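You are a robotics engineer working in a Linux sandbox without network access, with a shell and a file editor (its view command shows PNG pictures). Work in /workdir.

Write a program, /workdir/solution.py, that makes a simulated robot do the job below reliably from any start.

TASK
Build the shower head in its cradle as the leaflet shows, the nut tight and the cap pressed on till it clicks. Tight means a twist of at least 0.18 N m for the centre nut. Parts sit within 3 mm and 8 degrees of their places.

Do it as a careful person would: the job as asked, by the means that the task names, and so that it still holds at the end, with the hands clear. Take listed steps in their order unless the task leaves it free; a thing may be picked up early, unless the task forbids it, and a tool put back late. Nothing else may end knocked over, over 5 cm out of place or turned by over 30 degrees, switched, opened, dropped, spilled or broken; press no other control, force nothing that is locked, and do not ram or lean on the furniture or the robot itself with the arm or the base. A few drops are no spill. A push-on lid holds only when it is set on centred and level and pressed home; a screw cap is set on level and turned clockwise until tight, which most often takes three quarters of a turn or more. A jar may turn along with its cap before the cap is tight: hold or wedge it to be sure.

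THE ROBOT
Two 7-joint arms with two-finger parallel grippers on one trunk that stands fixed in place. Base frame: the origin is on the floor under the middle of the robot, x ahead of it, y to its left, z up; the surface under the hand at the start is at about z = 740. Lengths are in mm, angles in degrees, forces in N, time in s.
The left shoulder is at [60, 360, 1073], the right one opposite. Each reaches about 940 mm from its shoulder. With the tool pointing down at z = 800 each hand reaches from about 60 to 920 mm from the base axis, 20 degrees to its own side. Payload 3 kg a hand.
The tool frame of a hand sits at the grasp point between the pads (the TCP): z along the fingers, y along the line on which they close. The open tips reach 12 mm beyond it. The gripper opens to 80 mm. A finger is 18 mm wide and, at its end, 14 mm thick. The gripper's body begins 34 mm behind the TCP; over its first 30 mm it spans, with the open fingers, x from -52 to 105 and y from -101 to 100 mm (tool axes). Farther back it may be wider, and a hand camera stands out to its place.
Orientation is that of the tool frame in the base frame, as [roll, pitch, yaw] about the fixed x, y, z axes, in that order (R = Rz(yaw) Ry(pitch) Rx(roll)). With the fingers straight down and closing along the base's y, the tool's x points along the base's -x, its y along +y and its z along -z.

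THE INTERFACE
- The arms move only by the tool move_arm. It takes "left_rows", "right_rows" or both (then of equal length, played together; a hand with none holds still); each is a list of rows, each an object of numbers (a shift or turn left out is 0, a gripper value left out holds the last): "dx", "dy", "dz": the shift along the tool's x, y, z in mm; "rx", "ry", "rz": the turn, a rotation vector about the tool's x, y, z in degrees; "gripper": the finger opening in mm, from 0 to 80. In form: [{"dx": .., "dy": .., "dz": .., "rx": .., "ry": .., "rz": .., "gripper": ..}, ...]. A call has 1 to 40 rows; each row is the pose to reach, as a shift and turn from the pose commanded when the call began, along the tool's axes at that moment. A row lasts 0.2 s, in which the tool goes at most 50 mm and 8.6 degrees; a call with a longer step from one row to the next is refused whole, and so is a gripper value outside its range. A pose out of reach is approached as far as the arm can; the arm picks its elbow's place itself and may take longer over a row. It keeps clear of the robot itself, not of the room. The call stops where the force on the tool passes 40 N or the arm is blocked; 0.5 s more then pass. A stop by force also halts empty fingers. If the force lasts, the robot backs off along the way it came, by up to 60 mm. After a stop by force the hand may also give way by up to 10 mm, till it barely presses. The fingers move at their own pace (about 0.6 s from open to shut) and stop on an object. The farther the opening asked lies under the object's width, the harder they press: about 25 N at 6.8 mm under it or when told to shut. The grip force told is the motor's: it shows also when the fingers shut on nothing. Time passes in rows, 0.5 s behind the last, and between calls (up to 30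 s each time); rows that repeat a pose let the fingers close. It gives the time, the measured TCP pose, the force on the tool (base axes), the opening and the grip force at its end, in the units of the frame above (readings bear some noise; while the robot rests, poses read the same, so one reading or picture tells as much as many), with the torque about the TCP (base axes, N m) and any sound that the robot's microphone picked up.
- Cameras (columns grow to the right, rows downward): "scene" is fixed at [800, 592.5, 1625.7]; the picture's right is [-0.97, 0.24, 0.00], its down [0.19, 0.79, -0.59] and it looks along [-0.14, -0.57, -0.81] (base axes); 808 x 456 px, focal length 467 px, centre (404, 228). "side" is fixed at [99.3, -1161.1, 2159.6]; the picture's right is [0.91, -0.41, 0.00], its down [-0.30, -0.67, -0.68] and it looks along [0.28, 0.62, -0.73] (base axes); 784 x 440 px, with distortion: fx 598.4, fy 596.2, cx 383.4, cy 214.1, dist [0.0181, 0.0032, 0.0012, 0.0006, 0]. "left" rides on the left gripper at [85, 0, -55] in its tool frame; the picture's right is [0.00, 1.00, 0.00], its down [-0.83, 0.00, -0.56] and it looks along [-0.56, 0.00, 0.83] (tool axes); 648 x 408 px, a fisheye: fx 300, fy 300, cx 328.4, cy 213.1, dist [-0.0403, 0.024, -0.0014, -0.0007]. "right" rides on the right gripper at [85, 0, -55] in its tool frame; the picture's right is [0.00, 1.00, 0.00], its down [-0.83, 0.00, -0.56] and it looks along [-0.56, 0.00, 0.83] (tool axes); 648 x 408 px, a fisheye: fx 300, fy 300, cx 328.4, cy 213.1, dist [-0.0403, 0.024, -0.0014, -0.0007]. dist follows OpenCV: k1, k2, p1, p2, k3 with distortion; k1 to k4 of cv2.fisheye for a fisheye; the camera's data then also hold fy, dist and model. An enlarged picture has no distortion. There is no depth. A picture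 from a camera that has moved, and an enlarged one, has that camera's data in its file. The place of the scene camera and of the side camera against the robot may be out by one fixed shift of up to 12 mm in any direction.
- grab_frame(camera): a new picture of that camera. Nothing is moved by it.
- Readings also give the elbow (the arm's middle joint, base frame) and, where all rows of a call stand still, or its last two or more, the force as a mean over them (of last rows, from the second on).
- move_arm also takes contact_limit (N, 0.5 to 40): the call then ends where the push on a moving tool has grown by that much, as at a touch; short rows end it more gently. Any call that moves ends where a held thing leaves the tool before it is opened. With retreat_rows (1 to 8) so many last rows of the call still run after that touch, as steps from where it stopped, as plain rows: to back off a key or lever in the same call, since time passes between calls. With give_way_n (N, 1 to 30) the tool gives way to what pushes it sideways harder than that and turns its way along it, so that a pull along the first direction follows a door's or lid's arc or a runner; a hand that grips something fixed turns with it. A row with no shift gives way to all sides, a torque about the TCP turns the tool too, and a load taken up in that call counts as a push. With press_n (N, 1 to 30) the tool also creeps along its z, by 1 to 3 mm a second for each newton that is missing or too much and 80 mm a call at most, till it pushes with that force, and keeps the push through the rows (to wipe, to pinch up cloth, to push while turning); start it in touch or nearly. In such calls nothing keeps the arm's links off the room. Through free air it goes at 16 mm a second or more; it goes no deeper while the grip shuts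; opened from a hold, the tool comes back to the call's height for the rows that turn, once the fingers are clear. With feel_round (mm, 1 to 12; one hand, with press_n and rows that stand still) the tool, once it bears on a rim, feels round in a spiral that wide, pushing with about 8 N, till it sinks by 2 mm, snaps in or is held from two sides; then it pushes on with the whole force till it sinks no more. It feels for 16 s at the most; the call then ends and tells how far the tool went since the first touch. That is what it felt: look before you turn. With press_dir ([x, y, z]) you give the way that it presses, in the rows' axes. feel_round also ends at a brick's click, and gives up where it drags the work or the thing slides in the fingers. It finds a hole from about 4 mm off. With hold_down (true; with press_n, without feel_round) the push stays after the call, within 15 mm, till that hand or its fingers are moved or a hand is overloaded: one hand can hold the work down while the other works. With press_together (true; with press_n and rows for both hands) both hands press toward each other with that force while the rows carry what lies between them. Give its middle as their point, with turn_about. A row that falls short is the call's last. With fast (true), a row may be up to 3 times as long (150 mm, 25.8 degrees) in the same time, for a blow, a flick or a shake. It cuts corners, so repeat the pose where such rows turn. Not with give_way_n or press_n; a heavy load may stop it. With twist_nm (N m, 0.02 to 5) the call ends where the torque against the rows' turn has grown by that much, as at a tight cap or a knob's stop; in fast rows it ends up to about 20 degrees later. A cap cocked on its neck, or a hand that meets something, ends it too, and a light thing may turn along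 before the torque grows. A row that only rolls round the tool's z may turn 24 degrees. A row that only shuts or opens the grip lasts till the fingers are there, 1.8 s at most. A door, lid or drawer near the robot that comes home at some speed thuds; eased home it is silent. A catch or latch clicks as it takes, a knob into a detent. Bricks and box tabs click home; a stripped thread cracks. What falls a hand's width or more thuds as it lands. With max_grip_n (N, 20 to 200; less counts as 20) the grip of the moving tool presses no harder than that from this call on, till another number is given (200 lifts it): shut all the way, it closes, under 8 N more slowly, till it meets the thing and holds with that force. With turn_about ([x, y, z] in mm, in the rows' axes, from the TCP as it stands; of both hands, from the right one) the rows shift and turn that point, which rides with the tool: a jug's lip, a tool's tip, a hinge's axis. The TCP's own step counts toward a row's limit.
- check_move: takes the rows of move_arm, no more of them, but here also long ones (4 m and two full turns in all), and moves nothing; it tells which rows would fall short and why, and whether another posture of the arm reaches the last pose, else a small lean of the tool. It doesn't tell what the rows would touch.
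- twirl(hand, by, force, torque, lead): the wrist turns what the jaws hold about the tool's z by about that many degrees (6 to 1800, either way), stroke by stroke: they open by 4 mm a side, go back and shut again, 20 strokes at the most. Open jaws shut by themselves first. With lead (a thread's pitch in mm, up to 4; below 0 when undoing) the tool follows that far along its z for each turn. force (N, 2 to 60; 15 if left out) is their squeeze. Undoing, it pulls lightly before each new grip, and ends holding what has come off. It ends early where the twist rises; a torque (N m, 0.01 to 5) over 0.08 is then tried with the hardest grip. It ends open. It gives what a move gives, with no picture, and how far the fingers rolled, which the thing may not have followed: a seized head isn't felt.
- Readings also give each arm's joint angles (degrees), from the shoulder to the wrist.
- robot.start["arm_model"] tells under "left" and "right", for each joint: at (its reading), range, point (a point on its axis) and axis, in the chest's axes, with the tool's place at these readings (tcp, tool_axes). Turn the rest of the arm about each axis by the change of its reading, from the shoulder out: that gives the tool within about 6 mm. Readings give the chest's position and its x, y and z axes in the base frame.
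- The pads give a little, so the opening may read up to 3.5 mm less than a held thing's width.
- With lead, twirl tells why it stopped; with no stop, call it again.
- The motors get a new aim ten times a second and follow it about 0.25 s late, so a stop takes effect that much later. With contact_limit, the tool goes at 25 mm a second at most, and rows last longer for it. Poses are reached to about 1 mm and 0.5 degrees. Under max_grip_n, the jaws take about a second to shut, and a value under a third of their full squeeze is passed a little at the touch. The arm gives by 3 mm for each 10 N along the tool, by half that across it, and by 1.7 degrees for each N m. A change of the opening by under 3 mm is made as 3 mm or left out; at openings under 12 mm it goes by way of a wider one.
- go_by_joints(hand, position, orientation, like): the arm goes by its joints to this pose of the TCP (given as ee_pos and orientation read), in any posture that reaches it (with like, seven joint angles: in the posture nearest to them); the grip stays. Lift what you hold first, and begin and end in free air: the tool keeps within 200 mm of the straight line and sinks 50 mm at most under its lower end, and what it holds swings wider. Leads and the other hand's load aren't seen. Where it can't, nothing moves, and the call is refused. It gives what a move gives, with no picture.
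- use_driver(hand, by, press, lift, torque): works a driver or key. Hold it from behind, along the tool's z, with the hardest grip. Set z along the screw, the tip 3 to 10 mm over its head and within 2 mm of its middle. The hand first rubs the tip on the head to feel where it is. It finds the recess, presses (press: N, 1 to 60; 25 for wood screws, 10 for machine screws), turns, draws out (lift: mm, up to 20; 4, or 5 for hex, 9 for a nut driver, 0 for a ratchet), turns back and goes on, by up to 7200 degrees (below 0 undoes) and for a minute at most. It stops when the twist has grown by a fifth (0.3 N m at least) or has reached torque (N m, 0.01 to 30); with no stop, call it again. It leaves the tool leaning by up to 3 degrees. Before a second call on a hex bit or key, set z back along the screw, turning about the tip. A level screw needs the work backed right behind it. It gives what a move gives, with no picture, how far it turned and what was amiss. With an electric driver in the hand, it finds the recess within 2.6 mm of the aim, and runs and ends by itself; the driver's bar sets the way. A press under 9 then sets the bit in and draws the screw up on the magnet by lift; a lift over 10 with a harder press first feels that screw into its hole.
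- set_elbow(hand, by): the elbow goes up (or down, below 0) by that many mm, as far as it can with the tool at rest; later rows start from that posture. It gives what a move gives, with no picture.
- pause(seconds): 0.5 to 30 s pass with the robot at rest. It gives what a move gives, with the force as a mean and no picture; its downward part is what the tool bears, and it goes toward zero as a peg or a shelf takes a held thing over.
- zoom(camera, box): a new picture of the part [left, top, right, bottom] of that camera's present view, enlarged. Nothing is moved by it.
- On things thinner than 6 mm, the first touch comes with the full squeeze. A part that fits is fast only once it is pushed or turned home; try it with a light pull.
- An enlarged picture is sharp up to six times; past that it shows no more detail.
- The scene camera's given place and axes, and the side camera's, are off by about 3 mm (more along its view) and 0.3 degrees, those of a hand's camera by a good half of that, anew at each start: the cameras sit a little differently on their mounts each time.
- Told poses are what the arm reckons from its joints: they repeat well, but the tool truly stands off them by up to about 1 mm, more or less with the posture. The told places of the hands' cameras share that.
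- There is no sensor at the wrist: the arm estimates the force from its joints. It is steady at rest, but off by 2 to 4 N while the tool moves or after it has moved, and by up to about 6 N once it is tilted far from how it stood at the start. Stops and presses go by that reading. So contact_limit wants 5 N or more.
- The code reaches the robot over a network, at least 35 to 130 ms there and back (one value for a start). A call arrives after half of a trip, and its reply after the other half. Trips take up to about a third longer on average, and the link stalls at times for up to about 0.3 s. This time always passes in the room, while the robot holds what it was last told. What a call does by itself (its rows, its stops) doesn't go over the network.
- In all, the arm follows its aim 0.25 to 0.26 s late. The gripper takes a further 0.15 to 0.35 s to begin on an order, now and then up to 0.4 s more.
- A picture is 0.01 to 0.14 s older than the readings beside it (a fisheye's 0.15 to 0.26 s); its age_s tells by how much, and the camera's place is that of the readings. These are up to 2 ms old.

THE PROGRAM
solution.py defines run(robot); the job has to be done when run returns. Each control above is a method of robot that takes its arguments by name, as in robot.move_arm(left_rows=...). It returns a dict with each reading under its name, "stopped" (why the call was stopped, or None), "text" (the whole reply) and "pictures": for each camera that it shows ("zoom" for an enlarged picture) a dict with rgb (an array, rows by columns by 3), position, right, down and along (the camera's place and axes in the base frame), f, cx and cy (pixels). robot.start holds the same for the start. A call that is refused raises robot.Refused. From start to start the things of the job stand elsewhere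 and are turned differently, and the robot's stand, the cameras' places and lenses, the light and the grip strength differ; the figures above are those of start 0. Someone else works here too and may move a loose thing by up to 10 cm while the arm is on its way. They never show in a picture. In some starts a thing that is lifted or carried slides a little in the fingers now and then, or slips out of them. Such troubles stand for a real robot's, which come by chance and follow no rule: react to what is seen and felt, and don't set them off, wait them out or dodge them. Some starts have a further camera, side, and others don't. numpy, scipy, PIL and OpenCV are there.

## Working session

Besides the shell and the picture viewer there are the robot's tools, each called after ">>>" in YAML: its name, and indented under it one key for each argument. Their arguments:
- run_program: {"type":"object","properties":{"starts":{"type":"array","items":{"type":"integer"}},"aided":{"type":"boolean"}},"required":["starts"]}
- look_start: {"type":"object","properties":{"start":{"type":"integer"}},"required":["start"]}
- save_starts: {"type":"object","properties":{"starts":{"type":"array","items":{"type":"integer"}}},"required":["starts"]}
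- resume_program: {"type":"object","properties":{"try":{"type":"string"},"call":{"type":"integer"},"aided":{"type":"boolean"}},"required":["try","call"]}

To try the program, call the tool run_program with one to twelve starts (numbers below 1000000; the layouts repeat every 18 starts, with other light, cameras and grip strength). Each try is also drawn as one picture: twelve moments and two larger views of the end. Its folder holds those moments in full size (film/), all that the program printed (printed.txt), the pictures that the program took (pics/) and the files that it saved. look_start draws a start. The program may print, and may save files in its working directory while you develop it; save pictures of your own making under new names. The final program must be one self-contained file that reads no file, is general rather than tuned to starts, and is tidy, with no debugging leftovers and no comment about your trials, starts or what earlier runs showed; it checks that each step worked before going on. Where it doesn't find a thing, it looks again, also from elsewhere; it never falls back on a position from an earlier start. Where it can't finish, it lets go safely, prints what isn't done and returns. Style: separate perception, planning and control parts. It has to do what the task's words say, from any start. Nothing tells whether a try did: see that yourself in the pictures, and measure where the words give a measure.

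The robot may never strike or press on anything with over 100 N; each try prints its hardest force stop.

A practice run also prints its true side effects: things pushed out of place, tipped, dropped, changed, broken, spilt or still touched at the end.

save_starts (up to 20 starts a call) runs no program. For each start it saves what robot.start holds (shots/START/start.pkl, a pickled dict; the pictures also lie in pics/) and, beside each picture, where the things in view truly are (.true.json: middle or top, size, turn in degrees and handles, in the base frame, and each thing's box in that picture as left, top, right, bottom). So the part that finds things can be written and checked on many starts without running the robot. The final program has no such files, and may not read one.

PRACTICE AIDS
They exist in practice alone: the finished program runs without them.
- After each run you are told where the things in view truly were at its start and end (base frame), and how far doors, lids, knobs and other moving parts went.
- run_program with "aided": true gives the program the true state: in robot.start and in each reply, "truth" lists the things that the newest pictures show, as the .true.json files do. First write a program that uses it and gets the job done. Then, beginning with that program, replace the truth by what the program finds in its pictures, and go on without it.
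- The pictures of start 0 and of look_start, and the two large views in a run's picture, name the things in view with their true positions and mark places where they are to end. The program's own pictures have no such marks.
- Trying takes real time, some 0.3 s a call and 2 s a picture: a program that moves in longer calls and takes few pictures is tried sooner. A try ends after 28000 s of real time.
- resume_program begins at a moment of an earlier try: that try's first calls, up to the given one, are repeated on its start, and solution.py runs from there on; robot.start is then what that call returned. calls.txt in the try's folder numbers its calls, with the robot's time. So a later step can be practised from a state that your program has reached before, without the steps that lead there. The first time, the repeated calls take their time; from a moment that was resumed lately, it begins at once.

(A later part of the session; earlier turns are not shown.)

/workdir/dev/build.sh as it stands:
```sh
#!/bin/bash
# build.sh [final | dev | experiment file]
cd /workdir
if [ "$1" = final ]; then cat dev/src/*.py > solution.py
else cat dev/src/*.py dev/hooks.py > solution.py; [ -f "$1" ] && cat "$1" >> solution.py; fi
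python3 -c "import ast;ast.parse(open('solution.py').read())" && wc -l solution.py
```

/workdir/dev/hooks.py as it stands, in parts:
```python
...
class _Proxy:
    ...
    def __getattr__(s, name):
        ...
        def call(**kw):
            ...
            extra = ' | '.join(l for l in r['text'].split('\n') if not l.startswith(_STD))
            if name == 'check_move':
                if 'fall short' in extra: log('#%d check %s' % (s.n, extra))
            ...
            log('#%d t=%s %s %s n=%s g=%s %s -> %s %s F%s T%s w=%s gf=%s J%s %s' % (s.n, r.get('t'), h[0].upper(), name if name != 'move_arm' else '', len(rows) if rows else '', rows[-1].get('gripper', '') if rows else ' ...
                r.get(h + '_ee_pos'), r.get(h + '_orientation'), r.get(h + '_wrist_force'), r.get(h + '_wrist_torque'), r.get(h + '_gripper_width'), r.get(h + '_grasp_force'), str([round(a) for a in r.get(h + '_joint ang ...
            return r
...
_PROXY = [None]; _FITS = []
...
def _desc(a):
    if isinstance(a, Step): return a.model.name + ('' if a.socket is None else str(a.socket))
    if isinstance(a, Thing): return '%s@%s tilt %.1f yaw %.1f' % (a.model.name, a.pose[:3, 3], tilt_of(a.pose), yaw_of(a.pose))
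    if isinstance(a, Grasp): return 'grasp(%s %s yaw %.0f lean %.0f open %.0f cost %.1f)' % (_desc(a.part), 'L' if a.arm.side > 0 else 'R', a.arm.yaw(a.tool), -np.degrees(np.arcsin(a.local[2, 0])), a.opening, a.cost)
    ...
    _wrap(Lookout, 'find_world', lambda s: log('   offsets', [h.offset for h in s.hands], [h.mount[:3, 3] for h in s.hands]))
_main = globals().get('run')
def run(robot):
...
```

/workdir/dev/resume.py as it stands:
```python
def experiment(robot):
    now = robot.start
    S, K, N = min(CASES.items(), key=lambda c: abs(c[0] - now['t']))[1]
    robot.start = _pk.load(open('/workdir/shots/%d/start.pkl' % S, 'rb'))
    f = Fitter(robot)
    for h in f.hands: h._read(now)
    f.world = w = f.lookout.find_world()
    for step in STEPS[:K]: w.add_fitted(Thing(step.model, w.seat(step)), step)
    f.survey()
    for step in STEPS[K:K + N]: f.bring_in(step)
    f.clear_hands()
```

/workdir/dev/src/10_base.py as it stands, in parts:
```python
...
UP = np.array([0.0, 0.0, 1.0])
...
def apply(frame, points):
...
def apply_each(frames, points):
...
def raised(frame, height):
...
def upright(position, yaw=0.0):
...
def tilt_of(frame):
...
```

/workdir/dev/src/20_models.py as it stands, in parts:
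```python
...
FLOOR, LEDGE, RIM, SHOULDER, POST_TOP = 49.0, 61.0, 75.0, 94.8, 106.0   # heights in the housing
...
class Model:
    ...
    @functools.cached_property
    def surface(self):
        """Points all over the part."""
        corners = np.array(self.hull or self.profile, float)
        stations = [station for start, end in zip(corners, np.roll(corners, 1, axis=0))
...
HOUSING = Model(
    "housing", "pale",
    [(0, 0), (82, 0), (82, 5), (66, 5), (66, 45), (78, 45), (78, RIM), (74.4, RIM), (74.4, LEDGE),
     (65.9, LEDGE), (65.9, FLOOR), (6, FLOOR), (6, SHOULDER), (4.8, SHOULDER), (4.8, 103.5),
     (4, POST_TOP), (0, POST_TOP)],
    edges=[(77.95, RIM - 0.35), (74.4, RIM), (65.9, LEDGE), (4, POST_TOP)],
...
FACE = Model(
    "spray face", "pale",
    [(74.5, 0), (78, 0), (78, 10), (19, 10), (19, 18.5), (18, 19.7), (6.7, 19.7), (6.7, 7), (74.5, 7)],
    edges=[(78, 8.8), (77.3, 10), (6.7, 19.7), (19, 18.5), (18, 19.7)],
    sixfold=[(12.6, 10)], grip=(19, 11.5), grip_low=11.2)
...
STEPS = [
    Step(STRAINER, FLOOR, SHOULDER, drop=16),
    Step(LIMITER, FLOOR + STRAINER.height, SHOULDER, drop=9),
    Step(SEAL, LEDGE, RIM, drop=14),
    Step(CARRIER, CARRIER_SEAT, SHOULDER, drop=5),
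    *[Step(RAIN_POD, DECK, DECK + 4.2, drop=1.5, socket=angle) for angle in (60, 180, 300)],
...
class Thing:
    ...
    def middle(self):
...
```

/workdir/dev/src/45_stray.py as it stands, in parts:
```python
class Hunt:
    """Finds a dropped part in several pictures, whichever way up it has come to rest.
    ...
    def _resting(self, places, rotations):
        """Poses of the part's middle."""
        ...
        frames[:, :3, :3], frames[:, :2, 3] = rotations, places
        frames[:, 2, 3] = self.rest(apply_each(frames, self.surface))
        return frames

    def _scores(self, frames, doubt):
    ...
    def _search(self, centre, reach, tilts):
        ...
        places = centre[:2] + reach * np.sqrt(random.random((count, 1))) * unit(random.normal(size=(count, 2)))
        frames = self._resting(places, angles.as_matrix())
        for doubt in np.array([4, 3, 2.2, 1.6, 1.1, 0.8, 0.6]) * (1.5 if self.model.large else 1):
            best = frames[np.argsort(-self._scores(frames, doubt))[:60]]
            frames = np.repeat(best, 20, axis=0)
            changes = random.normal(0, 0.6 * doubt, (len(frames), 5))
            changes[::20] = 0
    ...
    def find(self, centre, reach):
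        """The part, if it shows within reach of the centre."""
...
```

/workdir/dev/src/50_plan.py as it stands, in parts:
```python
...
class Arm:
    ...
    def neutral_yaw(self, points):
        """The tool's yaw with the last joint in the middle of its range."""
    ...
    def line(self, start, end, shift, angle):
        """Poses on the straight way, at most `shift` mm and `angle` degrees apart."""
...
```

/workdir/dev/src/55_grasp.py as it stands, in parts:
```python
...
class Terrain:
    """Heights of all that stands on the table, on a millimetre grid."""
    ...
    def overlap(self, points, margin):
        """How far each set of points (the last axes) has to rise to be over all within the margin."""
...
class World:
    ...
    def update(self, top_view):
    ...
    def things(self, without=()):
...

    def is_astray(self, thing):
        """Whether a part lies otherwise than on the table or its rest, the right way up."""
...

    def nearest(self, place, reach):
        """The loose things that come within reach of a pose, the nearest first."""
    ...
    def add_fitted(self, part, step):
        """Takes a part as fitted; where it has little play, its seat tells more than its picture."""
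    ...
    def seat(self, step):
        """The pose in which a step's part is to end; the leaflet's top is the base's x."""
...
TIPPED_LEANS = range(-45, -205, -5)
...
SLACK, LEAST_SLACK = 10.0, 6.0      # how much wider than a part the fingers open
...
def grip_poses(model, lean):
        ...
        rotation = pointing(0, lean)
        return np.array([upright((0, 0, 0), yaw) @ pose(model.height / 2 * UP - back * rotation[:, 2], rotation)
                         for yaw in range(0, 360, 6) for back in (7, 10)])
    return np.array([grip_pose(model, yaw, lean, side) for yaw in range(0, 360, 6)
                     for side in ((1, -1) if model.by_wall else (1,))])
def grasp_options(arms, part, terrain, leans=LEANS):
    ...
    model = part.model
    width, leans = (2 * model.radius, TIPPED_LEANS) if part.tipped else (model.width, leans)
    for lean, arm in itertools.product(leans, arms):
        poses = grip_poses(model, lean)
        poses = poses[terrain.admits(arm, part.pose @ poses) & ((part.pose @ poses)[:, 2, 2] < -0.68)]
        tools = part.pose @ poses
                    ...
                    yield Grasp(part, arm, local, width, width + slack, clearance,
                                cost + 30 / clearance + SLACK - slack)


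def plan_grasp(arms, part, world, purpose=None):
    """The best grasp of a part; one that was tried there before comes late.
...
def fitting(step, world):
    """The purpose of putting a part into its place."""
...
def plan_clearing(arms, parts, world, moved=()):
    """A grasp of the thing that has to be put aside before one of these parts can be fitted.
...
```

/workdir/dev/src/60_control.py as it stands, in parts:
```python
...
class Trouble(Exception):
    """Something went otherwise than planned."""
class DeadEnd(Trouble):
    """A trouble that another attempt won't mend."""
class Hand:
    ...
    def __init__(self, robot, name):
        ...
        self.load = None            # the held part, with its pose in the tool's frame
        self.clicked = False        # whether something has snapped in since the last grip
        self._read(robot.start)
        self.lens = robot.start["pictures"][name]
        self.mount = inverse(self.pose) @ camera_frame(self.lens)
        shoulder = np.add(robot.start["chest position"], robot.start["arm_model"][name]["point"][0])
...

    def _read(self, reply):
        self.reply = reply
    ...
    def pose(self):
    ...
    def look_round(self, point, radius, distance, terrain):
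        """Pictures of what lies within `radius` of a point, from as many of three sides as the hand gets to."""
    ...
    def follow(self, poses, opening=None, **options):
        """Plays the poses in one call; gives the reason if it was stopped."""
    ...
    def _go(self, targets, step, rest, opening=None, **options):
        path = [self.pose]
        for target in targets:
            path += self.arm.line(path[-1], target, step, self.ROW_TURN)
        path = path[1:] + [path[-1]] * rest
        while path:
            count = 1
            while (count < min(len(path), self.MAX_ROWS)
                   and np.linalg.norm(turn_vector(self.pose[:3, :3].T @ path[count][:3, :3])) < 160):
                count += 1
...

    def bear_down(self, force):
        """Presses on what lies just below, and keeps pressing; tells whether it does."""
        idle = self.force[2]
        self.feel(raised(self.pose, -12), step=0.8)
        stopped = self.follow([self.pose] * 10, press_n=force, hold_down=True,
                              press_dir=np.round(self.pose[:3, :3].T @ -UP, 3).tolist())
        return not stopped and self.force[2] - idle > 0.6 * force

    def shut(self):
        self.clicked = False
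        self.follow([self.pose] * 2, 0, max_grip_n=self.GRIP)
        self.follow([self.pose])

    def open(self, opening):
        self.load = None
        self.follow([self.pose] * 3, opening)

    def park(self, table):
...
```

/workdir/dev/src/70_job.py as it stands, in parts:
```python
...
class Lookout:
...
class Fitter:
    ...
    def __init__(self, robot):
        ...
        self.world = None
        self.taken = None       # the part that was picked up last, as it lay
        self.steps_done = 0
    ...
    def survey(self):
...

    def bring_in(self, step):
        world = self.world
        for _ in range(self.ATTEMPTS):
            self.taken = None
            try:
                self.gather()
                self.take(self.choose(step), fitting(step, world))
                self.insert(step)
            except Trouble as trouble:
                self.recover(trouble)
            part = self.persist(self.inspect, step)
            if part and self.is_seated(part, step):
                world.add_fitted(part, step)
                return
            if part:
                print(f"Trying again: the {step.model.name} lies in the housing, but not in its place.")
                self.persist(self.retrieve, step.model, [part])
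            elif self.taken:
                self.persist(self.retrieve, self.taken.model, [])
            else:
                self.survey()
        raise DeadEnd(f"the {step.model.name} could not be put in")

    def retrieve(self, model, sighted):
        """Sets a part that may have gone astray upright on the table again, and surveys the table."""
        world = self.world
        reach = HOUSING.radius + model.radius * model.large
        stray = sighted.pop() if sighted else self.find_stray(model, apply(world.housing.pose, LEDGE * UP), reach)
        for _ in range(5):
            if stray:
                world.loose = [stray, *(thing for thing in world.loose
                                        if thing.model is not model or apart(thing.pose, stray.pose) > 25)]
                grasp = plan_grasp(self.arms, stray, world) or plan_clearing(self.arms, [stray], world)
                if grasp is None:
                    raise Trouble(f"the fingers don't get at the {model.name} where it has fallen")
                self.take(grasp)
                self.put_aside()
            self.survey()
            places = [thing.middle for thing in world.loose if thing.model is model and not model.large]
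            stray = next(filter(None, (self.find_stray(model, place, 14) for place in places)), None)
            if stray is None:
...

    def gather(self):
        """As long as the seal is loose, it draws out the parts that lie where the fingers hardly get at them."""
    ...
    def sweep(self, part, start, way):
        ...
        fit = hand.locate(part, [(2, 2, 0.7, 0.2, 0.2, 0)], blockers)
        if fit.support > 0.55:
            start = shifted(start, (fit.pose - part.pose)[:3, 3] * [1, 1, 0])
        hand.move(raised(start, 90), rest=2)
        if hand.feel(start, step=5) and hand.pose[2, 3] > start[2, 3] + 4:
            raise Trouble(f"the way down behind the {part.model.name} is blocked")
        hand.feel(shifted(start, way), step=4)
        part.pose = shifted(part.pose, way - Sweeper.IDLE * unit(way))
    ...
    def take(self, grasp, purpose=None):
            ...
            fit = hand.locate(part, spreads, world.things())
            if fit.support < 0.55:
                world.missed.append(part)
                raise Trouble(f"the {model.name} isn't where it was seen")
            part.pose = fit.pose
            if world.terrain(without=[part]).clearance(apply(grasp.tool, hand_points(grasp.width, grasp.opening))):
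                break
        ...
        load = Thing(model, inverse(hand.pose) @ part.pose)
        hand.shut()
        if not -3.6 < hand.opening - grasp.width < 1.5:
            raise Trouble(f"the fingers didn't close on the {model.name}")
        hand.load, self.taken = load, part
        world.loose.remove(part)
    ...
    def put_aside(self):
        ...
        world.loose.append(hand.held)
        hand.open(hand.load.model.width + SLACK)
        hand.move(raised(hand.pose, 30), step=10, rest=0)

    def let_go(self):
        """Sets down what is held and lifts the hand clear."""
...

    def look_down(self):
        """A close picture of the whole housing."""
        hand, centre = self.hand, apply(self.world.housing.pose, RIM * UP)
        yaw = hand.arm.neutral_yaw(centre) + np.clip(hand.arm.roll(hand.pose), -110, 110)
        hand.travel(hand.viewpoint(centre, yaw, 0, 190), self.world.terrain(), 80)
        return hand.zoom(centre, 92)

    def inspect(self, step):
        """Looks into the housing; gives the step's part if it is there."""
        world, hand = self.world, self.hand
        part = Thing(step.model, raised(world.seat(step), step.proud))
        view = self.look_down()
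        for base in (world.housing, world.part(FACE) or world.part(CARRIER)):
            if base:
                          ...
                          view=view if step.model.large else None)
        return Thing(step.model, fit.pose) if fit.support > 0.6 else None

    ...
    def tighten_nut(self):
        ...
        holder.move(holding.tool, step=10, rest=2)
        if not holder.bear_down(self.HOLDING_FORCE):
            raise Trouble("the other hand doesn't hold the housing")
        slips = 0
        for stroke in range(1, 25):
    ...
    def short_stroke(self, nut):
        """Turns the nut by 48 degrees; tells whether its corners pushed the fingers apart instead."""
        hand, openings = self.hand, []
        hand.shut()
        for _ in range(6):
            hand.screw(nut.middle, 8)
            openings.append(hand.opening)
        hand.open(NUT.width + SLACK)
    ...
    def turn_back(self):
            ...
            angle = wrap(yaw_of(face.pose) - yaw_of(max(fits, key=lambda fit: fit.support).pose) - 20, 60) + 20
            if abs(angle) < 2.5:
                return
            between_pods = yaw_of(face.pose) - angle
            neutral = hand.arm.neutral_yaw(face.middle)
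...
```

View /workdir/runs/029_start210/film.png

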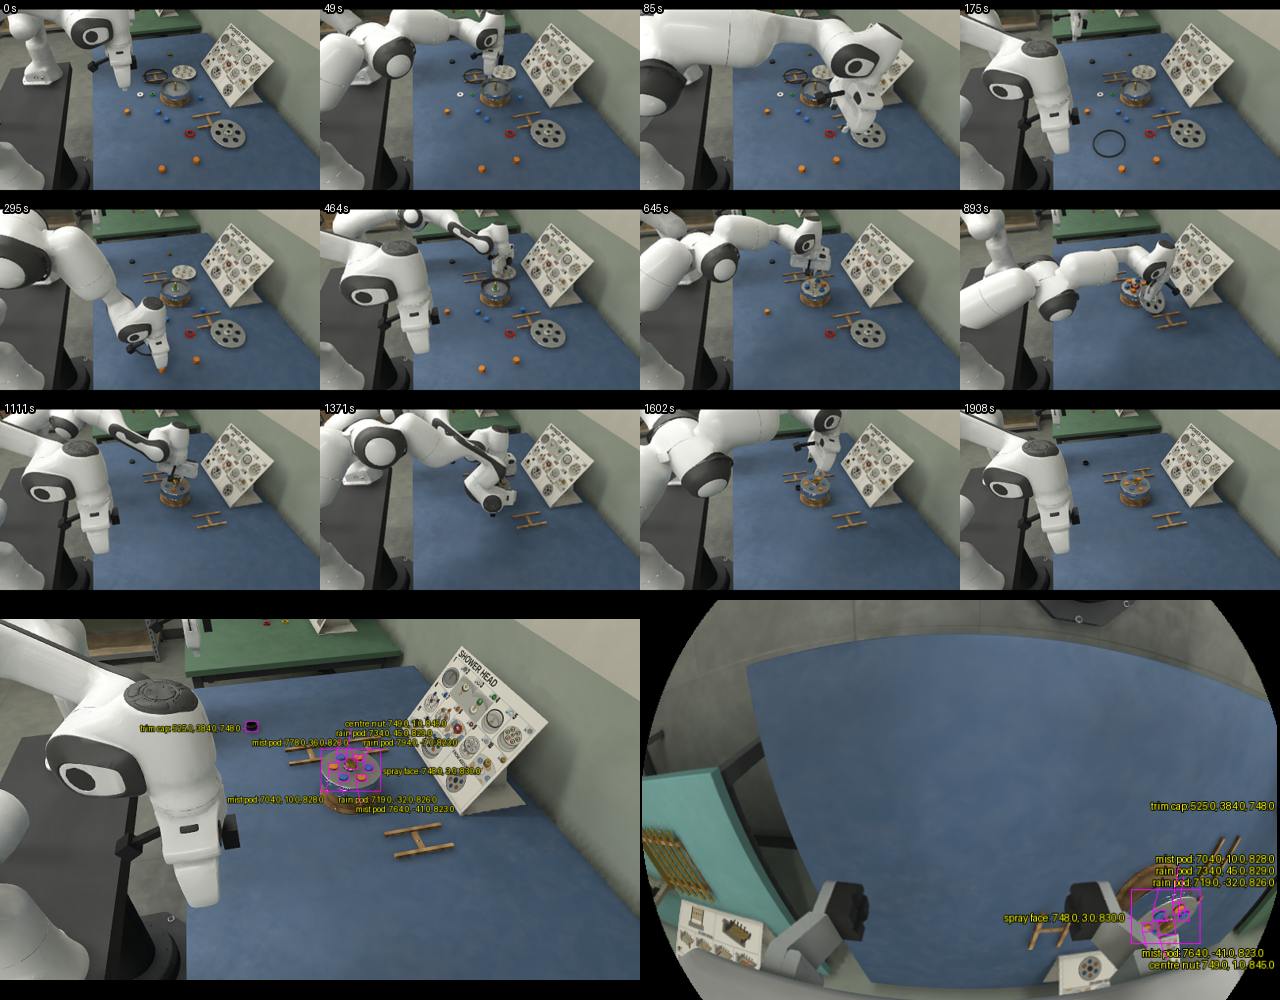

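```bash
cd /workdir && PYTHONPATH=dev python3 - <<'E'
from sub import *
# rows are always planned from where the hand is
sub('60_control.py','''        path = [self.pose]
        for target in targets:
            path += self.arm.line(path[-1], target, step, self.ROW_TURN)
        path = path[1:] + [path[-1]] * rest
        while path:
            count = 1
''','''        path = [self.pose]
        for target in targets:
            path += self.arm.line(path[-1], target, step, self.ROW_TURN)
        path = path[1:] + [path[-1]] * rest
        while path:
            path[:1] = self.arm.line(self.pose, path[0], step + 5, self.ROW_TURN + 0.5)    # if it has fallen short
            count = 1
''')
sub('60_control.py','''        self.clicked = False        # whether something has snapped in since the last grip
        self._read(robot.start)
''','''        self.clicked = False        # whether something has snapped in since the last grip
        self.least_push = np.inf    # the upward force from which it counts as bearing down
        self.read(robot.start)
''')
sub('60_control.py','def _read(self, reply):','def read(self, reply):')
s=open(D+'60_control.py').read().replace('self._read(','self.read('); open(D+'60_control.py','w').write(s)
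cut('60_control.py','    def bear_down(self, force):','    def open(self, opening):','''    def bear_down(self, force):
        """Presses on what lies just below, and keeps pressing."""
        self.least_push = self.force[2] + 0.55 * force
        self.feel(raised(self.pose, -12), step=0.8)
        self.follow([self.pose] * 10, press_n=force, hold_down=True,
                    press_dir=np.round(self.pose[:3, :3].T @ -UP, 3).tolist())

    @property
    def bears_down(self):
        return self.force[2] > self.least_push

    def shut(self, force=GRIP):
        self.clicked = False
        self.follow([self.pose] * 2, 0, max_grip_n=force)
        self.follow([self.pose])

''')
sub('70_job.py','''        if not holder.bear_down(self.HOLDING_FORCE):
            raise Trouble("the other hand doesn't hold the housing")
''','''        holder.bear_down(self.HOLDING_FORCE)
''')
sub('70_job.py','''        hand, openings = self.hand, []
        hand.shut()
        for _ in range(6):
            hand.screw(nut.middle, 8)
''','''        hand, holder, openings = self.hand, self.other_hand, []
        hand.shut()
        for _ in range(6):
            holder.read(hand.reply)
            if not holder.bears_down:
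                raise Trouble("the other hand doesn't hold the housing")
            hand.screw(nut.middle, 8)
''')
sub('70_job.py','''            if abs(angle) < 2.5:
                return
''','''            if abs(angle) < 4:
                return
''')
sub('70_job.py','''            hand.shut()
            hand.screw(face.middle, -angle)
            hand.open(FACE.width + SLACK)
''','''            hand.shut(2 * hand.GRIP)
            hand.screw(face.middle, -np.clip(angle, -12, 12))
            hand.open(FACE.width + LEAST_SLACK)
''')
# hunt: in batches
sub('45_stray.py','''        frames = self._resting(places, angles.as_matrix())
        for doubt in np.array([4, 3, 2.2, 1.6, 1.1, 0.8, 0.6]) * (1.5 if self.model.large else 1):
            best = frames[np.argsort(-self._scores(frames, doubt))[:60]]
''','''        frames = self._resting(places, angles.as_matrix())
        for doubt in np.array([4, 3, 2.2, 1.6, 1.1, 0.8, 0.6]) * (1.5 if self.model.large else 1):
            scores = np.concatenate([self._scores(batch, doubt) for batch in self._batches(frames)])
            best = frames[np.argsort(-scores)[:60]]
''')
sub('45_stray.py','''        frames[:, 2, 3] = self.rest(apply_each(frames, self.surface))
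        return frames
''','''        frames[:, 2, 3] = np.concatenate([self.rest(apply_each(batch, self.surface))
                                          for batch in self._batches(frames)])
        return frames

    @staticmethod
    def _batches(frames):
        return np.array_split(frames, len(frames) // 1500 + 1)
''')
E
grep -n "_read" dev/*.py | head; sed -n 1,60p dev/tstray.py; sed -n 1,50p dev/thunt.py
```

```text
dev/e2.py:98:            h._read(robot.twirl(hand=h.name,by=720,force=20,torque=.25,lead=1.0)); shot(h,(h.pose@held.pose)[:3,3],m.radius+25,'s%02dt'%k);  tr(robot,h,('centre nut',))
dev/e3.py:55:        h._read(robot.pause(seconds=8)); inhand()
dev/e4.py:36:    now=robot.start; robot.start=_pk.load(open('/workdir/shots/0/start.pkl','rb')); L,R=hands0(robot); L._read(now); R._read(now); return L,R
dev/e6.py:12:        hand._read(robot.go_by_joints(hand=hand.name,position=r[hand.name+'_ee_pos'],orientation=r[hand.name+'_orientation'],like=robot.start[hand.name+'_joint angles']))
dev/e7.py:6:    for h in f.hands: h._read(now)
dev/ehead.py:36:    now=robot.start; robot.start=_pk.load(open('/workdir/shots/0/start.pkl','rb')); L,R=hands0(robot); L._read(now); R._read(now); return L,R
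dev/resume.py:6:    for h in f.hands: h._read(now)
import sys
sys.path.insert(0,'dev')
exec(open('dev/wl.py').read())
rng=np.random.default_rng(0)
for K,m in ((0,STRAINER),(1,LIMITER),(4,RAIN_POD),(7,MIST_POD),(9,MIST_POD),(10,TURBINE),(12,NUT),(13,CAP)):
    w=world(3); w.loose=[]
    for st in STEPS[:K]: w.add_fitted(Thing(st.model,w.seat(st)),st)
    ter=w.terrain(); S=m.surface-UP*m.height/2; out=[]
    for tilt in (0,104 if m.height>18 else 90,180):
        ok=n=0; t=time.time()
        for i in range(60):
            if n>=8: break
            place=w.housing.pose[:2,3]+rng.uniform(20,62)*direction(rng.uniform(0,360))[:2]
            F=pose([*place,0],turn(tilt*direction(rng.uniform(0,360))))
            F[2,3]=ter.overlap(apply(F,S),1)
            p=Thing(m,F@pose(-UP*m.height/2))
            if p.surface()[:,2].min()-w.table>[50,50,76,76,76,92,92,92][[0,1,4,7,9,10,12,13].index(K)]: continue
            w.loose=[p]; g=plan_grasp(ARMS,p,w); n+=1
            if g:
                load=Thing(m,inverse(g.local)); sp=plan_parking(g.arm,load,g.tool[:3,3],w)
                ok+=sp is not None; last=(round(tilt_of(sp)) if sp is not None else None)
        out.append('t%d %d/%d -> %s (%.1fs)'%(tilt,ok,n,last,(time.time()-t)/max(n,1)))
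    print(K,m.name,out,flush=True)
import sys,time,glob,pickle,json,re
for f in sorted(glob.glob('dev/src/[1-5]*.py')): exec(open(f).read())
np.set_printoptions(precision=1,suppress=True,linewidth=170)
MODELS={m.name:m for m in (STRAINER,LIMITER,SEAL,CARRIER,RAIN_POD,MIST_POD,TURBINE,FACE,NUT,CAP)}
def mk(v): return View(dict(rgb=v['rgb'],f=v['f'],fy=v['fy'],cx=v['cx'],cy=v['cy'],model=v['model'],dist=v['dist']),v['frame'])
CASES={201:[('rain pod',625,-30,799,0),('mist pod',None),('trim cap',None)],
202:[('strainer',607,-116,793,0),('flow limiter',635,-111,793,0),('centre nut',626,-64,795,0),('turbine',None)],
203:[('seal',619,-102,786,37),('turbine',693,-23,813,88),('pod carrier',None),('centre nut',None)],
204:[('seal',613,36,782,40),('strainer',682,-78,793,0),('rain pod',677,-107,802,105)],
205:[('pod carrier',718,115,792,45),('mist pod',647,-26,799,0),('strainer',None),('seal',None)],
206:[('pod carrier',714,240,756,7),('spray face',None),('mist pod',None),('trim cap',None)],
207:[('rain pod',613,-75,825,21),('mist pod',669,-88,824,104),('turbine',642,-104,827,32),('spray face',None)],
209:[('strainer',616,-1,793,0),('flow limiter',612,-65,819,0),('centre nut',642,20,795,0),('trim cap',677,14,797,180)]}
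for s in [int(a) for a in sys.argv[1:]] or CASES:
    D=pickle.load(open('runs/028_start%d/drop.pkl'%s,'rb'))
    w=World(Thing(HOUSING,D['h'])); w.fitted=[Thing(MODELS[n],p) for n,p in D['fitted']]
    sv=[mk(v) for v in D['views'] if v['kind']=='survey']
    tv=TopView(sv,w.table); w.update(tv)
    for c in CASES[s]:
        m=MODELS[c[0]]
        V=[mk(v) for v in D['views'] if v['kind']==('whole' if m.large else 'zoom')][:3]
        t=time.time()
        known=[x for x in w.things() if not (m.large and x.model is m)]
        ter=Terrain(w.table,w.fixtures,known)
        H=Hunt(V,m,tv.tint,known,lambda p:ter.overlap(p,1))
        p=H.find(w.housing.middle,HOUSING.radius+m.radius*m.large)
        print(s,c,'%.1fs'%(time.time()-t),'|',' ; '.join('%.2f/%.2f %s t%.0f'%(a,c,b.middle.round().astype(int),tilt_of(b.pose)) for a,b,c in H.results),'' if p is None else 'FOUND',flush=True)
```

```bash
cd /workdir && PYTHONPATH=dev python3 - <<'E'
from sub import *
sub('70_job.py','hand.open(FACE.width + LEAST_SLACK)','hand.open(FACE.width + 4)     # any wider, and the fingers may jam against the pods')
cut('70_job.py','    def bring_in(self, step):','    def gather(self):','''    def bring_in(self, step):
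        world = self.world
        for attempt in range(self.ATTEMPTS):
            self.taken = None
            try:
                self.gather()
                self.take(self.choose(step), fitting(step, world))
                self.insert(step)
            except Trouble as trouble:
                self.recover(trouble)
            for roll in (0, 45):
                part = self.persist(self.inspect, step, roll)
                if part and self.is_seated(part, step):
                    world.add_fitted(part, step)
                    return
            if part:
                print(f"Trying again: the {step.model.name} lies in the housing, but not in its place.")
                self.retrieve(step.model, part)
            elif self.taken or attempt:
                self.retrieve((self.taken or step).model)
            else:
                self.survey()
        raise DeadEnd(f"the {step.model.name} could not be put in")

    def retrieve(self, model, stray=None):
        """Sets a part that may have gone astray upright on the table again, and surveys the table."""
        world = self.world
        for _ in range(7):
            try:
                stray = stray or self.find_stray(model)
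                if stray is None:
                    return
                world.loose = [stray, *(thing for thing in world.loose if thing.model is not model
                                        or np.linalg.norm(thing.middle - stray.middle) > 25)]
                grasp = plan_grasp(self.arms, stray, world) or plan_clearing(self.arms, [stray], world)
                if grasp is None:
                    raise Trouble(f"the fingers don't get at the {model.name} where it has fallen")
                self.take(grasp)
                self.put_aside()
            except Trouble as trouble:
                self.recover(trouble)
            stray = None
        self.survey()

    def find_stray(self, model):
        """Looks for a part that lies astray, first in and round the housing, then on the table."""
        world = self.world
        stray = self.hunt(model, apply(world.housing.pose, LEDGE * UP), HOUSING.radius + model.radius * model.large)
        if stray:
            return stray
        self.survey()
        places = [thing.middle for thing in world.loose if thing.model is model and not model.large]
        return next(filter(None, (self.hunt(model, place, 14) for place in places)), None)

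    def hunt(self, model, centre, reach):
        """The part, if it lies astray within reach of a point."""
        world = self.world
        hand = self.use(min(self.arms, key=lambda arm: np.linalg.norm(centre - arm.shoulder)))
        views = hand.look_round(centre, reach + model.radius + 10, 300 if model.large else 200, world.terrain())
        if not views:
            return None
        known = world.things(without=[thing for thing in world.loose if thing.model is model])
        terrain = Terrain(world.table, world.fixtures, known)
        part = Hunt(views, model, world.table_tint, known, lambda points: terrain.overlap(points, 1)).find(centre, reach)
        return part if part and part.is_astray(world.table) else None

''')
sub('70_job.py','''            if fit.support < 0.55:
                world.missed.append(part)
                raise Trouble(f"the {model.name} isn't where it was seen")
            part.pose = fit.pose
''','''            if fit.support > 0.55:
                part.pose = fit.pose
            elif not part.tipped:
                world.missed.append(part)
                raise Trouble(f"the {model.name} isn't where it was seen")
''')
sub('70_job.py','''    def look_down(self):
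        """A close picture of the whole housing."""
        hand, centre = self.hand, apply(self.world.housing.pose, RIM * UP)
        yaw = hand.arm.neutral_yaw(centre) + np.clip(hand.arm.roll(hand.pose), -110, 110)
''','''    def look_down(self, roll=0):
        """A close picture of the whole housing, with the wrist rolled by so much toward its middle."""
        hand, centre = self.hand, apply(self.world.housing.pose, RIM * UP)
        present = np.clip(hand.arm.roll(hand.pose), -110, 110)
        yaw = hand.arm.neutral_yaw(centre) + present - math.copysign(roll, present)
''')
sub('70_job.py','def inspect(self, step):','def inspect(self, step, roll):')
sub('70_job.py','''        part = Thing(step.model, raised(world.seat(step), step.proud))
        view = self.look_down()
''','''        part = Thing(step.model, raised(world.seat(step), step.proud))
        view = self.look_down(roll)
''')
sub('70_job.py','return Thing(step.model, fit.pose) if fit.support > 0.6 else None','return Thing(step.model, fit.pose) if fit.support > 0.63 else None')
cut('55_grasp.py','    def is_astray(self, thing):','    def nearest(self','')
sub('20_models.py','''    def surface(self):
        return apply(self.pose, self.model.surface)
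''','''    def is_astray(self, table):
        """Whether it lies otherwise than on the table or its rest, the right way up."""
        return tilt_of(self.pose) > 20 or self.pose[2, 3] > table + 28

    def surface(self):
        return apply(self.pose, self.model.surface)
''')
sub('55_grasp.py','''        return np.array([upright((0, 0, 0), yaw) @ pose(model.height / 2 * UP - back * rotation[:, 2], rotation)
                         for yaw in range(0, 360, 6) for back in (7, 10)])
''','''        return np.array([upright((0, 0, 0), yaw) @ pose(model.height / 2 * UP - 7 * rotation[:, 2], rotation)
                         for yaw in range(0, 360, 6)])
''')
sub('55_grasp.py','''    width, leans = (2 * model.radius, TIPPED_LEANS) if part.tipped else (model.width, leans)
    for lean, arm in itertools.product(leans, arms):
        poses = grip_poses(model, lean)
''','''    width, offsets = model.width, [(0, 0, 0)]
    if part.tipped:
        width, leans, offsets = 2 * model.radius, TIPPED_LEANS, [(0, 0, 0), (0, 0, -3), (0, 0, -6)]
    elif part.is_astray(terrain.table):
        offsets += [(6.5, 0, 0), (-6.5, 0, 0)]
    for lean, arm, offset in itertools.product(leans, arms, offsets):
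        poses = grip_poses(model, lean) @ pose(offset)
''')
sub('55_grasp.py','''                                cost + 30 / clearance + SLACK - slack)
''','''                                cost + 30 / clearance + SLACK - slack + math.hypot(*offset))
''')
E
sed -i 's/\._read(/.read(/' dev/resume.py
python3 - <<'E'
import re
s=open('/workdir/dev/hooks.py').read()
s=s.replace("""                r.get(h + '_ee_pos'),""","""                r.get(h + '_ee_pos'),""")
s=s.replace("""            if name == 'check_move':""","""            oth = r.get(('left' if h == 'right' else 'right') + '_wrist_force', [0])
            if np.abs(oth).max() > 8: extra += ' OTHER F%s' % oth
            if name == 'check_move':""")
s=s.replace("    if isinstance(a, Thing):","    if isinstance(a, Model): return a.name\n    if isinstance(a, Thing):")
s=s.replace("_main = globals().get('run')",'''_OBJ = {('m', m.name): m for m in [HOUSING, *(s.model for s in STEPS)]}
_OBJ.update({('s', i): s for i, s in enumerate(STEPS)})
class _Dump(_pk.Pickler):
    def persistent_id(s, o):
        if isinstance(o, _Proxy): return 'robot'
        if isinstance(o, (Model, Step)): return next(k for k, v in _OBJ.items() if v is o)
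        if isinstance(o, (Hand, Fitter, Lookout, World, Thing, Arm, Grasp, Release, Sweep)): return None
def _plain(o, memo):
    """objects as dicts, so that no class has to be importable"""
    if id(o) in memo: return {'@ref': memo[id(o)]}
    if isinstance(o, _Proxy): return {'@robot': 1}
    if isinstance(o, (Model, Step)): return {'@obj': next(k for k, v in _OBJ.items() if v is o)}
    if isinstance(o, (Hand, Fitter, Lookout, World, Thing, Arm, Grasp, Release, Sweep)):
        memo[id(o)] = n = len(memo)
        return {'@cls': type(o).__name__, '@id': n, '@d': {k: _plain(v, memo) for k, v in vars(o).items() if k != 'reply'}}
    if isinstance(o, list): return [_plain(v, memo) for v in o]
    return o
def _revive(o, memo, robot):
    if isinstance(o, list): return [_revive(v, memo, robot) for v in o]
    if isinstance(o, dict):
        if '@ref' in o: return memo[o['@ref']]
        if '@robot' in o: return robot
        if '@obj' in o: return _OBJ[o['@obj']]
        if '@cls' in o:
            memo[o['@id']] = x = object.__new__(globals()[o['@cls']])
            for k, v in o['@d'].items(): setattr(x, k, _revive(v, memo, robot))
            return x
    return o
def _dumping(name):
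    f = getattr(Fitter, name)
    def g(self, *a):
        _os.makedirs('states', exist_ok=True); memo = {}
        _pk.dump(dict(t=_PROXY[0].t, name=name, state=_plain([self, list(a)], memo)), open('states/%d_%s.pkl' % (_PROXY[0].n, name), 'wb'))
        return f(self, *a)
    setattr(Fitter, name, g)
for _n in ('bring_in', 'retrieve', 'run_nut_down', 'tighten_nut', 'turn_back', 'press_cap'): _dumping(_n)
def revive(robot, files):
    D = min((_pk.load(open('/workdir/runs/' + f, 'rb')) for f in files), key=lambda d: abs(d['t'] - robot.start['t']))
    f, args = _revive(D['state'], {}, robot)
    for h in f.hands: h.read(robot.start)
    return f, D['name'], args
_main = globals().get('run')''')
i=s.index('class _Dump'); j=s.index('def _plain'); s=s[:i]+s[j:]
open('/workdir/dev/hooks.py','w').write(s)
E
cat dev/wl.py; dev/build.sh dev; timeout 550 python3 dev/tstray.py
```

```text
import sys,time,glob,pickle,json
for f in sorted(glob.glob('dev/src/[1-5]*.py')): exec(open(f).read())
np.set_printoptions(precision=1,suppress=True,linewidth=170)
MODELS={m.name:m for m in (STRAINER,LIMITER,SEAL,CARRIER,RAIN_POD,MIST_POD,TURBINE,FACE,NUT,CAP)}
WORLDS=pickle.load(open('dev/worlds.pkl','rb'))
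ARMS=[Arm(np.array([60,360,1073.])),Arm(np.array([60,-360,1073.]))]
def world(s):
    d=WORLDS[s]; w=World(Thing(HOUSING,d['h'].copy())); w.fixtures=d['fix']; w.room=d['room']; w.loose=[Thing(MODELS[n],p.copy()) for n,p in d['things']]; return w
2283 solution.py
0 strainer ['t0 8/8 -> 0 (3.3s)', 't90 3/8 -> None (1.1s)', 't180 8/8 -> 108 (3.2s)']
1 flow limiter ['t0 8/8 -> 0 (3.2s)', 't90 6/8 -> 43 (1.1s)', 't180 5/8 -> 108 (3.2s)']
4 rain pod ['t0 8/8 -> 0 (3.1s)', 't104 7/8 -> 8 (1.0s)', 't180 8/8 -> 83 (3.5s)']
7 mist pod ['t0 8/8 -> 0 (3.5s)', 't104 7/8 -> 8 (1.4s)', 't180 8/8 -> 83 (3.3s)']
9 mist pod ['t0 8/8 -> 0 (3.3s)', 't104 5/8 -> 48 (1.3s)', 't180 8/8 -> 83 (3.3s)']
10 turbine ['t0 8/8 -> 0 (3.5s)', 't90 1/8 -> 0 (1.9s)', 't180 8/8 -> 83 (3.8s)']
12 centre nut ['t0 8/8 -> 0 (3.5s)', 't90 3/8 -> None (1.4s)', 't180 8/8 -> 88 (3.5s)']
13 trim cap ['t0 8/8 -> 0 (3.2s)', 't90 8/8 -> 8 (1.1s)', 't180 8/8 -> 83 (3.1s)']
```

```bash
cd /workdir && PYTHONPATH=dev python3 - <<'E'
from sub import *
sub('70_job.py','''        hand.open(hand.load.model.width + SLACK)
        hand.move(raised(hand.pose, 30), step=10, rest=0)
''','''        hand.open(hand.load.model.width + SLACK)
        hand.move(raised(hand.pose, 30), step=10, rest=0)
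        self.taken = None
''')
sub('70_job.py','self.taken = None       # the part that was picked up last, as it lay','self.taken = None       # the part that was picked up and not put back, as it lay')
E
dev/build.sh dev/e9.py
```

```text
2308 solution.py
```

>>> run_program:
  starts: [210,211,212,213,215]
  aided: true

```text
start 210: the program ran to its end; ended at 1531 s after 865 calls; force stops 0; side effects: hk pod on the floor; picture: runs/030_start210/film.png
truly, at the start (base frame, mm): white strainer middle [567.0, 55.0, 744.0], turned -84.0 degrees; flow limiter middle [634.0, 43.0, 744.0], turned 117.0 degrees; rubber seal middle [685.0, 195.0, 753.0], turned -90.0 degrees; pod carrier middle [865.0, 195.0, 757.0], turned -90.0 degrees; rain pod middle [880.0, -49.0, 750.0], turned 8.0 degrees; mist pod middle [578.0, -408.0, 750.0], turned 105.0 degrees; rain pod middle [662.0, -157.0, 750.0], turned 143.0 degrees; mist pod middle [724.0, -402.0, 750.0], turned -136.0 degrees; rain pod middle [633.0, -100.0, 750.0], turned 177.0 degrees; mist pod middle [481.0, -63.0, 750.0], turned 156.0 degrees; pulse turbine middle [746.0, -262.0, 745.0], turned -97.0 degrees; spray face middle [912.0, -305.0, 755.0], turned 20.0 degrees; centre nut middle [838.0, 430.0, 746.0], turned -2.0 degrees; trim cap middle [570.0, 394.0, 748.0], turned 126.0 degrees; shower housing middle [750.0, 0.0, 796.0], turned -90.0 degrees
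truly, at the end (base frame, mm): white strainer middle [750.0, 0.0, 793.0], turned -79.0 degrees; flow limiter middle [750.0, -1.0, 802.0], turned -131.0 degrees; rubber seal middle [749.0, 0.0, 804.0], turned -160.0 degrees; pod carrier middle [750.0, -1.0, 814.0], turned -90.0 degrees; rain pod middle [773.0, -40.0, 821.0], turned -51.0 degrees; mist pod middle [796.0, -2.0, 821.0], turned 121.0 degrees; rain pod middle [774.0, 38.0, 821.0], turned 147.0 degrees; mist pod middle [728.0, 39.0, 821.0], turned -110.0 degrees; rain pod middle [705.0, -1.0, 821.0], turned 170.0 degrees; mist pod middle [193.0, -558.0, 10.0], turned 65.0 degrees; pulse turbine middle [746.0, -262.0, 745.0], turned -97.0 degrees; spray face middle [540.0, -359.0, 750.0], turned 33.0 degrees; centre nut middle [838.0, 430.0, 746.0], turned -2.0 degrees; trim cap middle [570.0, 394.0, 748.0], turned 126.0 degrees
Trying again: TEST DROP seal.
Trying again: TEST DROP rain pod.
Trying again: the rain pod slipped out of the right hand.
Trying again: the right hand fell short of its goal.
Trying again: the right hand fell short of its goal.
Trying again: the right hand fell short of its goal.
Trying again: the right hand fell short of its goal.
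Trying again: the right hand fell short of its goal.
Trying again: the right hand fell short of its goal.
Trying again: the right hand fell short of its goal.
Trying again: TEST DROP mist pod.
Trying again: the mist pod lies in the housing, but not in its place.
Trying again: the mist pod isn't where it was seen.
Stopped: the mist pod is nowhere to be seen. Not done: mist pod, turbine, spray face, centre nut, trim cap.

start 211: the program ran to its end; ended at 1941 s after 963 calls; force stops 0; side effects: none; picture: runs/030_start211/film.png
truly, at the start (base frame, mm): white strainer middle [782.0, 20.0, 744.0], turned -132.0 degrees; flow limiter middle [497.0, 93.0, 744.0], turned -111.0 degrees; rubber seal middle [585.0, 245.0, 753.0], turned -90.0 degrees; pod carrier middle [765.0, 245.0, 757.0], turned -90.0 degrees; rain pod middle [517.0, -18.0, 750.0], turned -93.0 degrees; mist pod middle [821.0, -63.0, 750.0], turned 99.0 degrees; rain pod middle [643.0, -162.0, 750.0], turned -35.0 degrees; mist pod middle [802.0, 97.0, 750.0], turned 95.0 degrees; rain pod middle [588.0, -217.0, 750.0], turned 161.0 degrees; mist pod middle [387.0, -6.0, 750.0], turned 118.0 degrees; pulse turbine middle [505.0, -252.0, 745.0], turned 41.0 degrees; spray face middle [858.0, -305.0, 750.0], turned 91.0 degrees; centre nut middle [531.0, 406.0, 746.0], turned -20.0 degrees; trim cap middle [650.0, 376.0, 748.0], turned 46.0 degrees; shower housing middle [650.0, 50.0, 796.0], turned -90.0 degrees
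truly, at the end (base frame, mm): white strainer middle [650.0, 50.0, 793.0], turned -162.0 degrees; flow limiter middle [650.0, 50.0, 802.0], turned -129.0 degrees; rubber seal middle [650.0, 51.0, 804.0], turned 11.0 degrees; pod carrier middle [651.0, 50.0, 814.0], turned -30.0 degrees; rain pod middle [673.0, 10.0, 821.0], turned 96.0 degrees; mist pod middle [817.0, -60.0, 750.0], turned 102.0 degrees; rain pod middle [605.0, 49.0, 821.0], turned -17.0 degrees; mist pod middle [628.0, 90.0, 821.0], turned 56.0 degrees; rain pod middle [674.0, 89.0, 821.0], turned -179.0 degrees; mist pod middle [697.0, 50.0, 821.0], turned 106.0 degrees; pulse turbine middle [505.0, -252.0, 745.0], turned 41.0 degrees; spray face middle [858.0, -305.0, 750.0], turned 91.0 degrees; centre nut middle [531.0, 406.0, 746.0], turned -20.0 degrees; trim cap middle [650.0, 376.0, 748.0], turned 46.0 degrees
Trying again: TEST DROP seal.
Trying again: the fingers didn't close on the seal.
Trying again: TEST DROP pod carrier.
Trying again: TEST DROP rain pod.
Trying again: the rain pod isn't where it was seen.
Trying again: the mist pod slipped out of the right hand.
Trying again: the right hand fell short of its goal.
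Trying again: the right hand fell short of its goal.
Trying again: the right hand fell short of its goal.
Trying again: the right hand fell short of its goal.
Trying again: the right hand fell short of its goal.
Stopped: the mist pod could not be put in. Not done: mist pod, turbine, spray face, centre nut, trim cap.

start 212: the program ran to its end; ended at 799 s after 423 calls; force stops 0; side effects: none; picture: runs/030_start212/film.png
truly, at the start (base frame, mm): white strainer middle [474.0, 78.0, 744.0], turned 1.0 degrees; flow limiter middle [411.0, 39.0, 744.0], turned -79.0 degrees; rubber seal middle [585.0, 295.0, 753.0], turned -90.0 degrees; pod carrier middle [765.0, 295.0, 757.0], turned -90.0 degrees; rain pod middle [648.0, -20.0, 750.0], turned 115.0 degrees; mist pod middle [565.0, -62.0, 750.0], turned 112.0 degrees; rain pod middle [586.0, -138.0, 750.0], turned 117.0 degrees; mist pod middle [579.0, -199.0, 750.0], turned -111.0 degrees; rain pod middle [653.0, -275.0, 750.0], turned 96.0 degrees; mist pod middle [477.0, -224.0, 750.0], turned -57.0 degrees; pulse turbine middle [658.0, -127.0, 745.0], turned 37.0 degrees; spray face middle [796.0, -156.0, 755.0], turned 95.0 degrees; centre nut middle [704.0, 425.0, 746.0], turned -167.0 degrees; trim cap middle [813.0, 461.0, 748.0], turned -125.0 degrees; shower housing middle [650.0, 100.0, 796.0], turned -90.0 degrees
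truly, at the end (base frame, mm): white strainer middle [650.0, 100.0, 793.0], turned -25.0 degrees; flow limiter middle [599.0, 87.0, 793.0], turned -63.0 degrees; rubber seal middle [382.0, 336.0, 743.0], turned 2.0 degrees; pod carrier middle [593.0, 512.0, 747.0], turned -90.0 degrees; rain pod middle [504.0, 406.0, 750.0], turned -175.0 degrees; mist pod middle [565.0, -62.0, 750.0], turned 112.0 degrees; rain pod middle [586.0, -138.0, 750.0], turned 117.0 degrees; mist pod middle [579.0, -199.0, 750.0], turned -111.0 degrees; rain pod middle [653.0, -275.0, 750.0], turned 96.0 degrees; mist pod middle [477.0, -224.0, 750.0], turned -57.0 degrees; pulse turbine middle [658.0, -127.0, 745.0], turned 37.0 degrees; spray face middle [539.0, -362.0, 750.0], turned 90.0 degrees; centre nut middle [704.0, 425.0, 746.0], turned -167.0 degrees; trim cap middle [813.0, 461.0, 748.0], turned -125.0 degrees
Trying again: TEST DROP flow limiter.
Trying again: the fingers don't get at the flow limiter where it has fallen.
Trying again: the fingers don't get at the flow limiter where it has fallen.
Trying again: the fingers don't get at the flow limiter where it has fallen.
Trying again: the fingers don't get at the flow limiter where it has fallen.
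Trying again: the fingers don't get at the flow limiter where it has fallen.
Trying again: the fingers don't get at the flow limiter where it has fallen.
Stopped: the flow limiter is nowhere to be seen. Not done: flow limiter, seal, pod carrier, rain pod, rain pod, rain pod, mist pod, mist pod, mist pod, turbine, spray face, centre nut, trim cap.

start 213: the program ran to its end; ended at 2479 s after 1286 calls; force stops 0; side effects: none; picture: runs/030_start213/film.png
truly, at the start (base frame, mm): white strainer middle [844.0, -406.0, 744.0], turned -15.0 degrees; flow limiter middle [491.0, -6.0, 744.0], turned 3.0 degrees; rubber seal middle [635.0, 95.0, 753.0], turned -90.0 degrees; pod carrier middle [536.0, 328.0, 747.0], turned -115.0 degrees; rain pod middle [564.0, -138.0, 750.0], turned -162.0 degrees; mist pod middle [824.0, -127.0, 750.0], turned -37.0 degrees; rain pod middle [556.0, -397.0, 750.0], turned -103.0 degrees; mist pod middle [444.0, -260.0, 750.0], turned -36.0 degrees; rain pod middle [674.0, -261.0, 750.0], turned -120.0 degrees; mist pod middle [647.0, -375.0, 750.0], turned 62.0 degrees; pulse turbine middle [699.0, -448.0, 745.0], turned 3.0 degrees; spray face middle [845.0, -486.0, 754.0], turned 124.0 degrees; centre nut middle [820.0, -38.0, 746.0], turned 30.0 degrees; trim cap middle [818.0, 280.0, 748.0], turned 164.0 degrees; shower housing middle [700.0, -100.0, 796.0], turned -90.0 degrees
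truly, at the end (base frame, mm): white strainer middle [699.0, -101.0, 793.0], turned -30.0 degrees; flow limiter middle [699.0, -101.0, 802.0], turned -11.0 degrees; rubber seal middle [699.0, -101.0, 804.0], turned 15.0 degrees; pod carrier middle [699.0, -101.0, 814.0], turned -152.0 degrees; rain pod middle [720.0, -143.0, 821.0], turned -148.0 degrees; mist pod middle [674.0, -141.0, 821.0], turned 172.0 degrees; rain pod middle [723.0, -63.0, 821.0], turned -77.0 degrees; mist pod middle [745.0, -104.0, 821.0], turned -31.0 degrees; rain pod middle [653.0, -100.0, 821.0], turned -106.0 degrees; mist pod middle [677.0, -61.0, 821.0], turned -57.0 degrees; pulse turbine middle [699.0, -102.0, 816.0], turned 22.0 degrees; spray face middle [699.0, -101.0, 825.0], turned 147.0 degrees; centre nut middle [699.0, -101.0, 841.0], turned -99.0 degrees; trim cap middle [699.0, -101.0, 844.0], turned 136.0 degrees
Trying again: the seal slipped out of the right hand.
Trying again: TEST DROP strainer.
Trying again: TEST DROP mist pod.
Trying again: TEST DROP mist pod.
Trying again: TEST DROP turbine.
Trying again: TEST DROP spray face.
Trying again: the left hand fell short of its goal.
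The shower head is built.

start 215: the program ran to its end; ended at 2022 s after 1066 calls; force stops 0; side effects: none; picture: runs/030_start215/film.png
truly, at the start (base frame, mm): white strainer middle [604.0, -471.0, 744.0], turned 143.0 degrees; flow limiter middle [830.0, -24.0, 744.0], turned 65.0 degrees; rubber seal middle [635.0, 145.0, 753.0], turned -90.0 degrees; pod carrier middle [812.0, 127.0, 757.0], turned 2.0 degrees; rain pod middle [617.0, -369.0, 750.0], turned -22.0 degrees; mist pod middle [526.0, -356.0, 750.0], turned -82.0 degrees; rain pod middle [559.0, -284.0, 750.0], turned -65.0 degrees; mist pod middle [728.0, -342.0, 750.0], turned -2.0 degrees; rain pod middle [680.0, -405.0, 750.0], turned -33.0 degrees; mist pod middle [616.0, -176.0, 750.0], turned -142.0 degrees; pulse turbine middle [684.0, -231.0, 745.0], turned -50.0 degrees; spray face middle [869.0, -374.0, 750.0], turned 86.0 degrees; centre nut middle [639.0, 290.0, 746.0], turned -167.0 degrees; trim cap middle [740.0, 330.0, 748.0], turned 61.0 degrees; shower housing middle [700.0, -50.0, 796.0], turned -90.0 degrees
truly, at the end (base frame, mm): flow limiter middle [699.0, -51.0, 802.0], turned 59.0 degrees; rubber seal middle [699.0, -51.0, 804.0], turned -89.0 degrees; pod carrier middle [699.0, -51.0, 814.0], turned -30.0 degrees; rain pod middle [722.0, -12.0, 821.0], turned 8.0 degrees; mist pod middle [744.0, -52.0, 821.0], turned -44.0 degrees; rain pod middle [653.0, -51.0, 821.0], turned -49.0 degrees; mist pod middle [676.0, -12.0, 821.0], turned 19.0 degrees; rain pod middle [722.0, -92.0, 821.0], turned 150.0 degrees; mist pod middle [676.0, -91.0, 821.0], turned -113.0 degrees; spray face middle [699.0, -51.0, 825.0], turned 150.0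 degrees; centre nut middle [699.0, -51.0, 841.0], turned -75.0 degrees; trim cap middle [700.0, -51.0, 844.0], turned 49.0 degrees
Trying again: TEST DROP rain pod.
Trying again: TEST DROP rain pod.
Trying again: TEST DROP mist pod.
Trying again: TEST DROP mist pod.
Trying again: TEST DROP trim cap.
The shower head is built.
```

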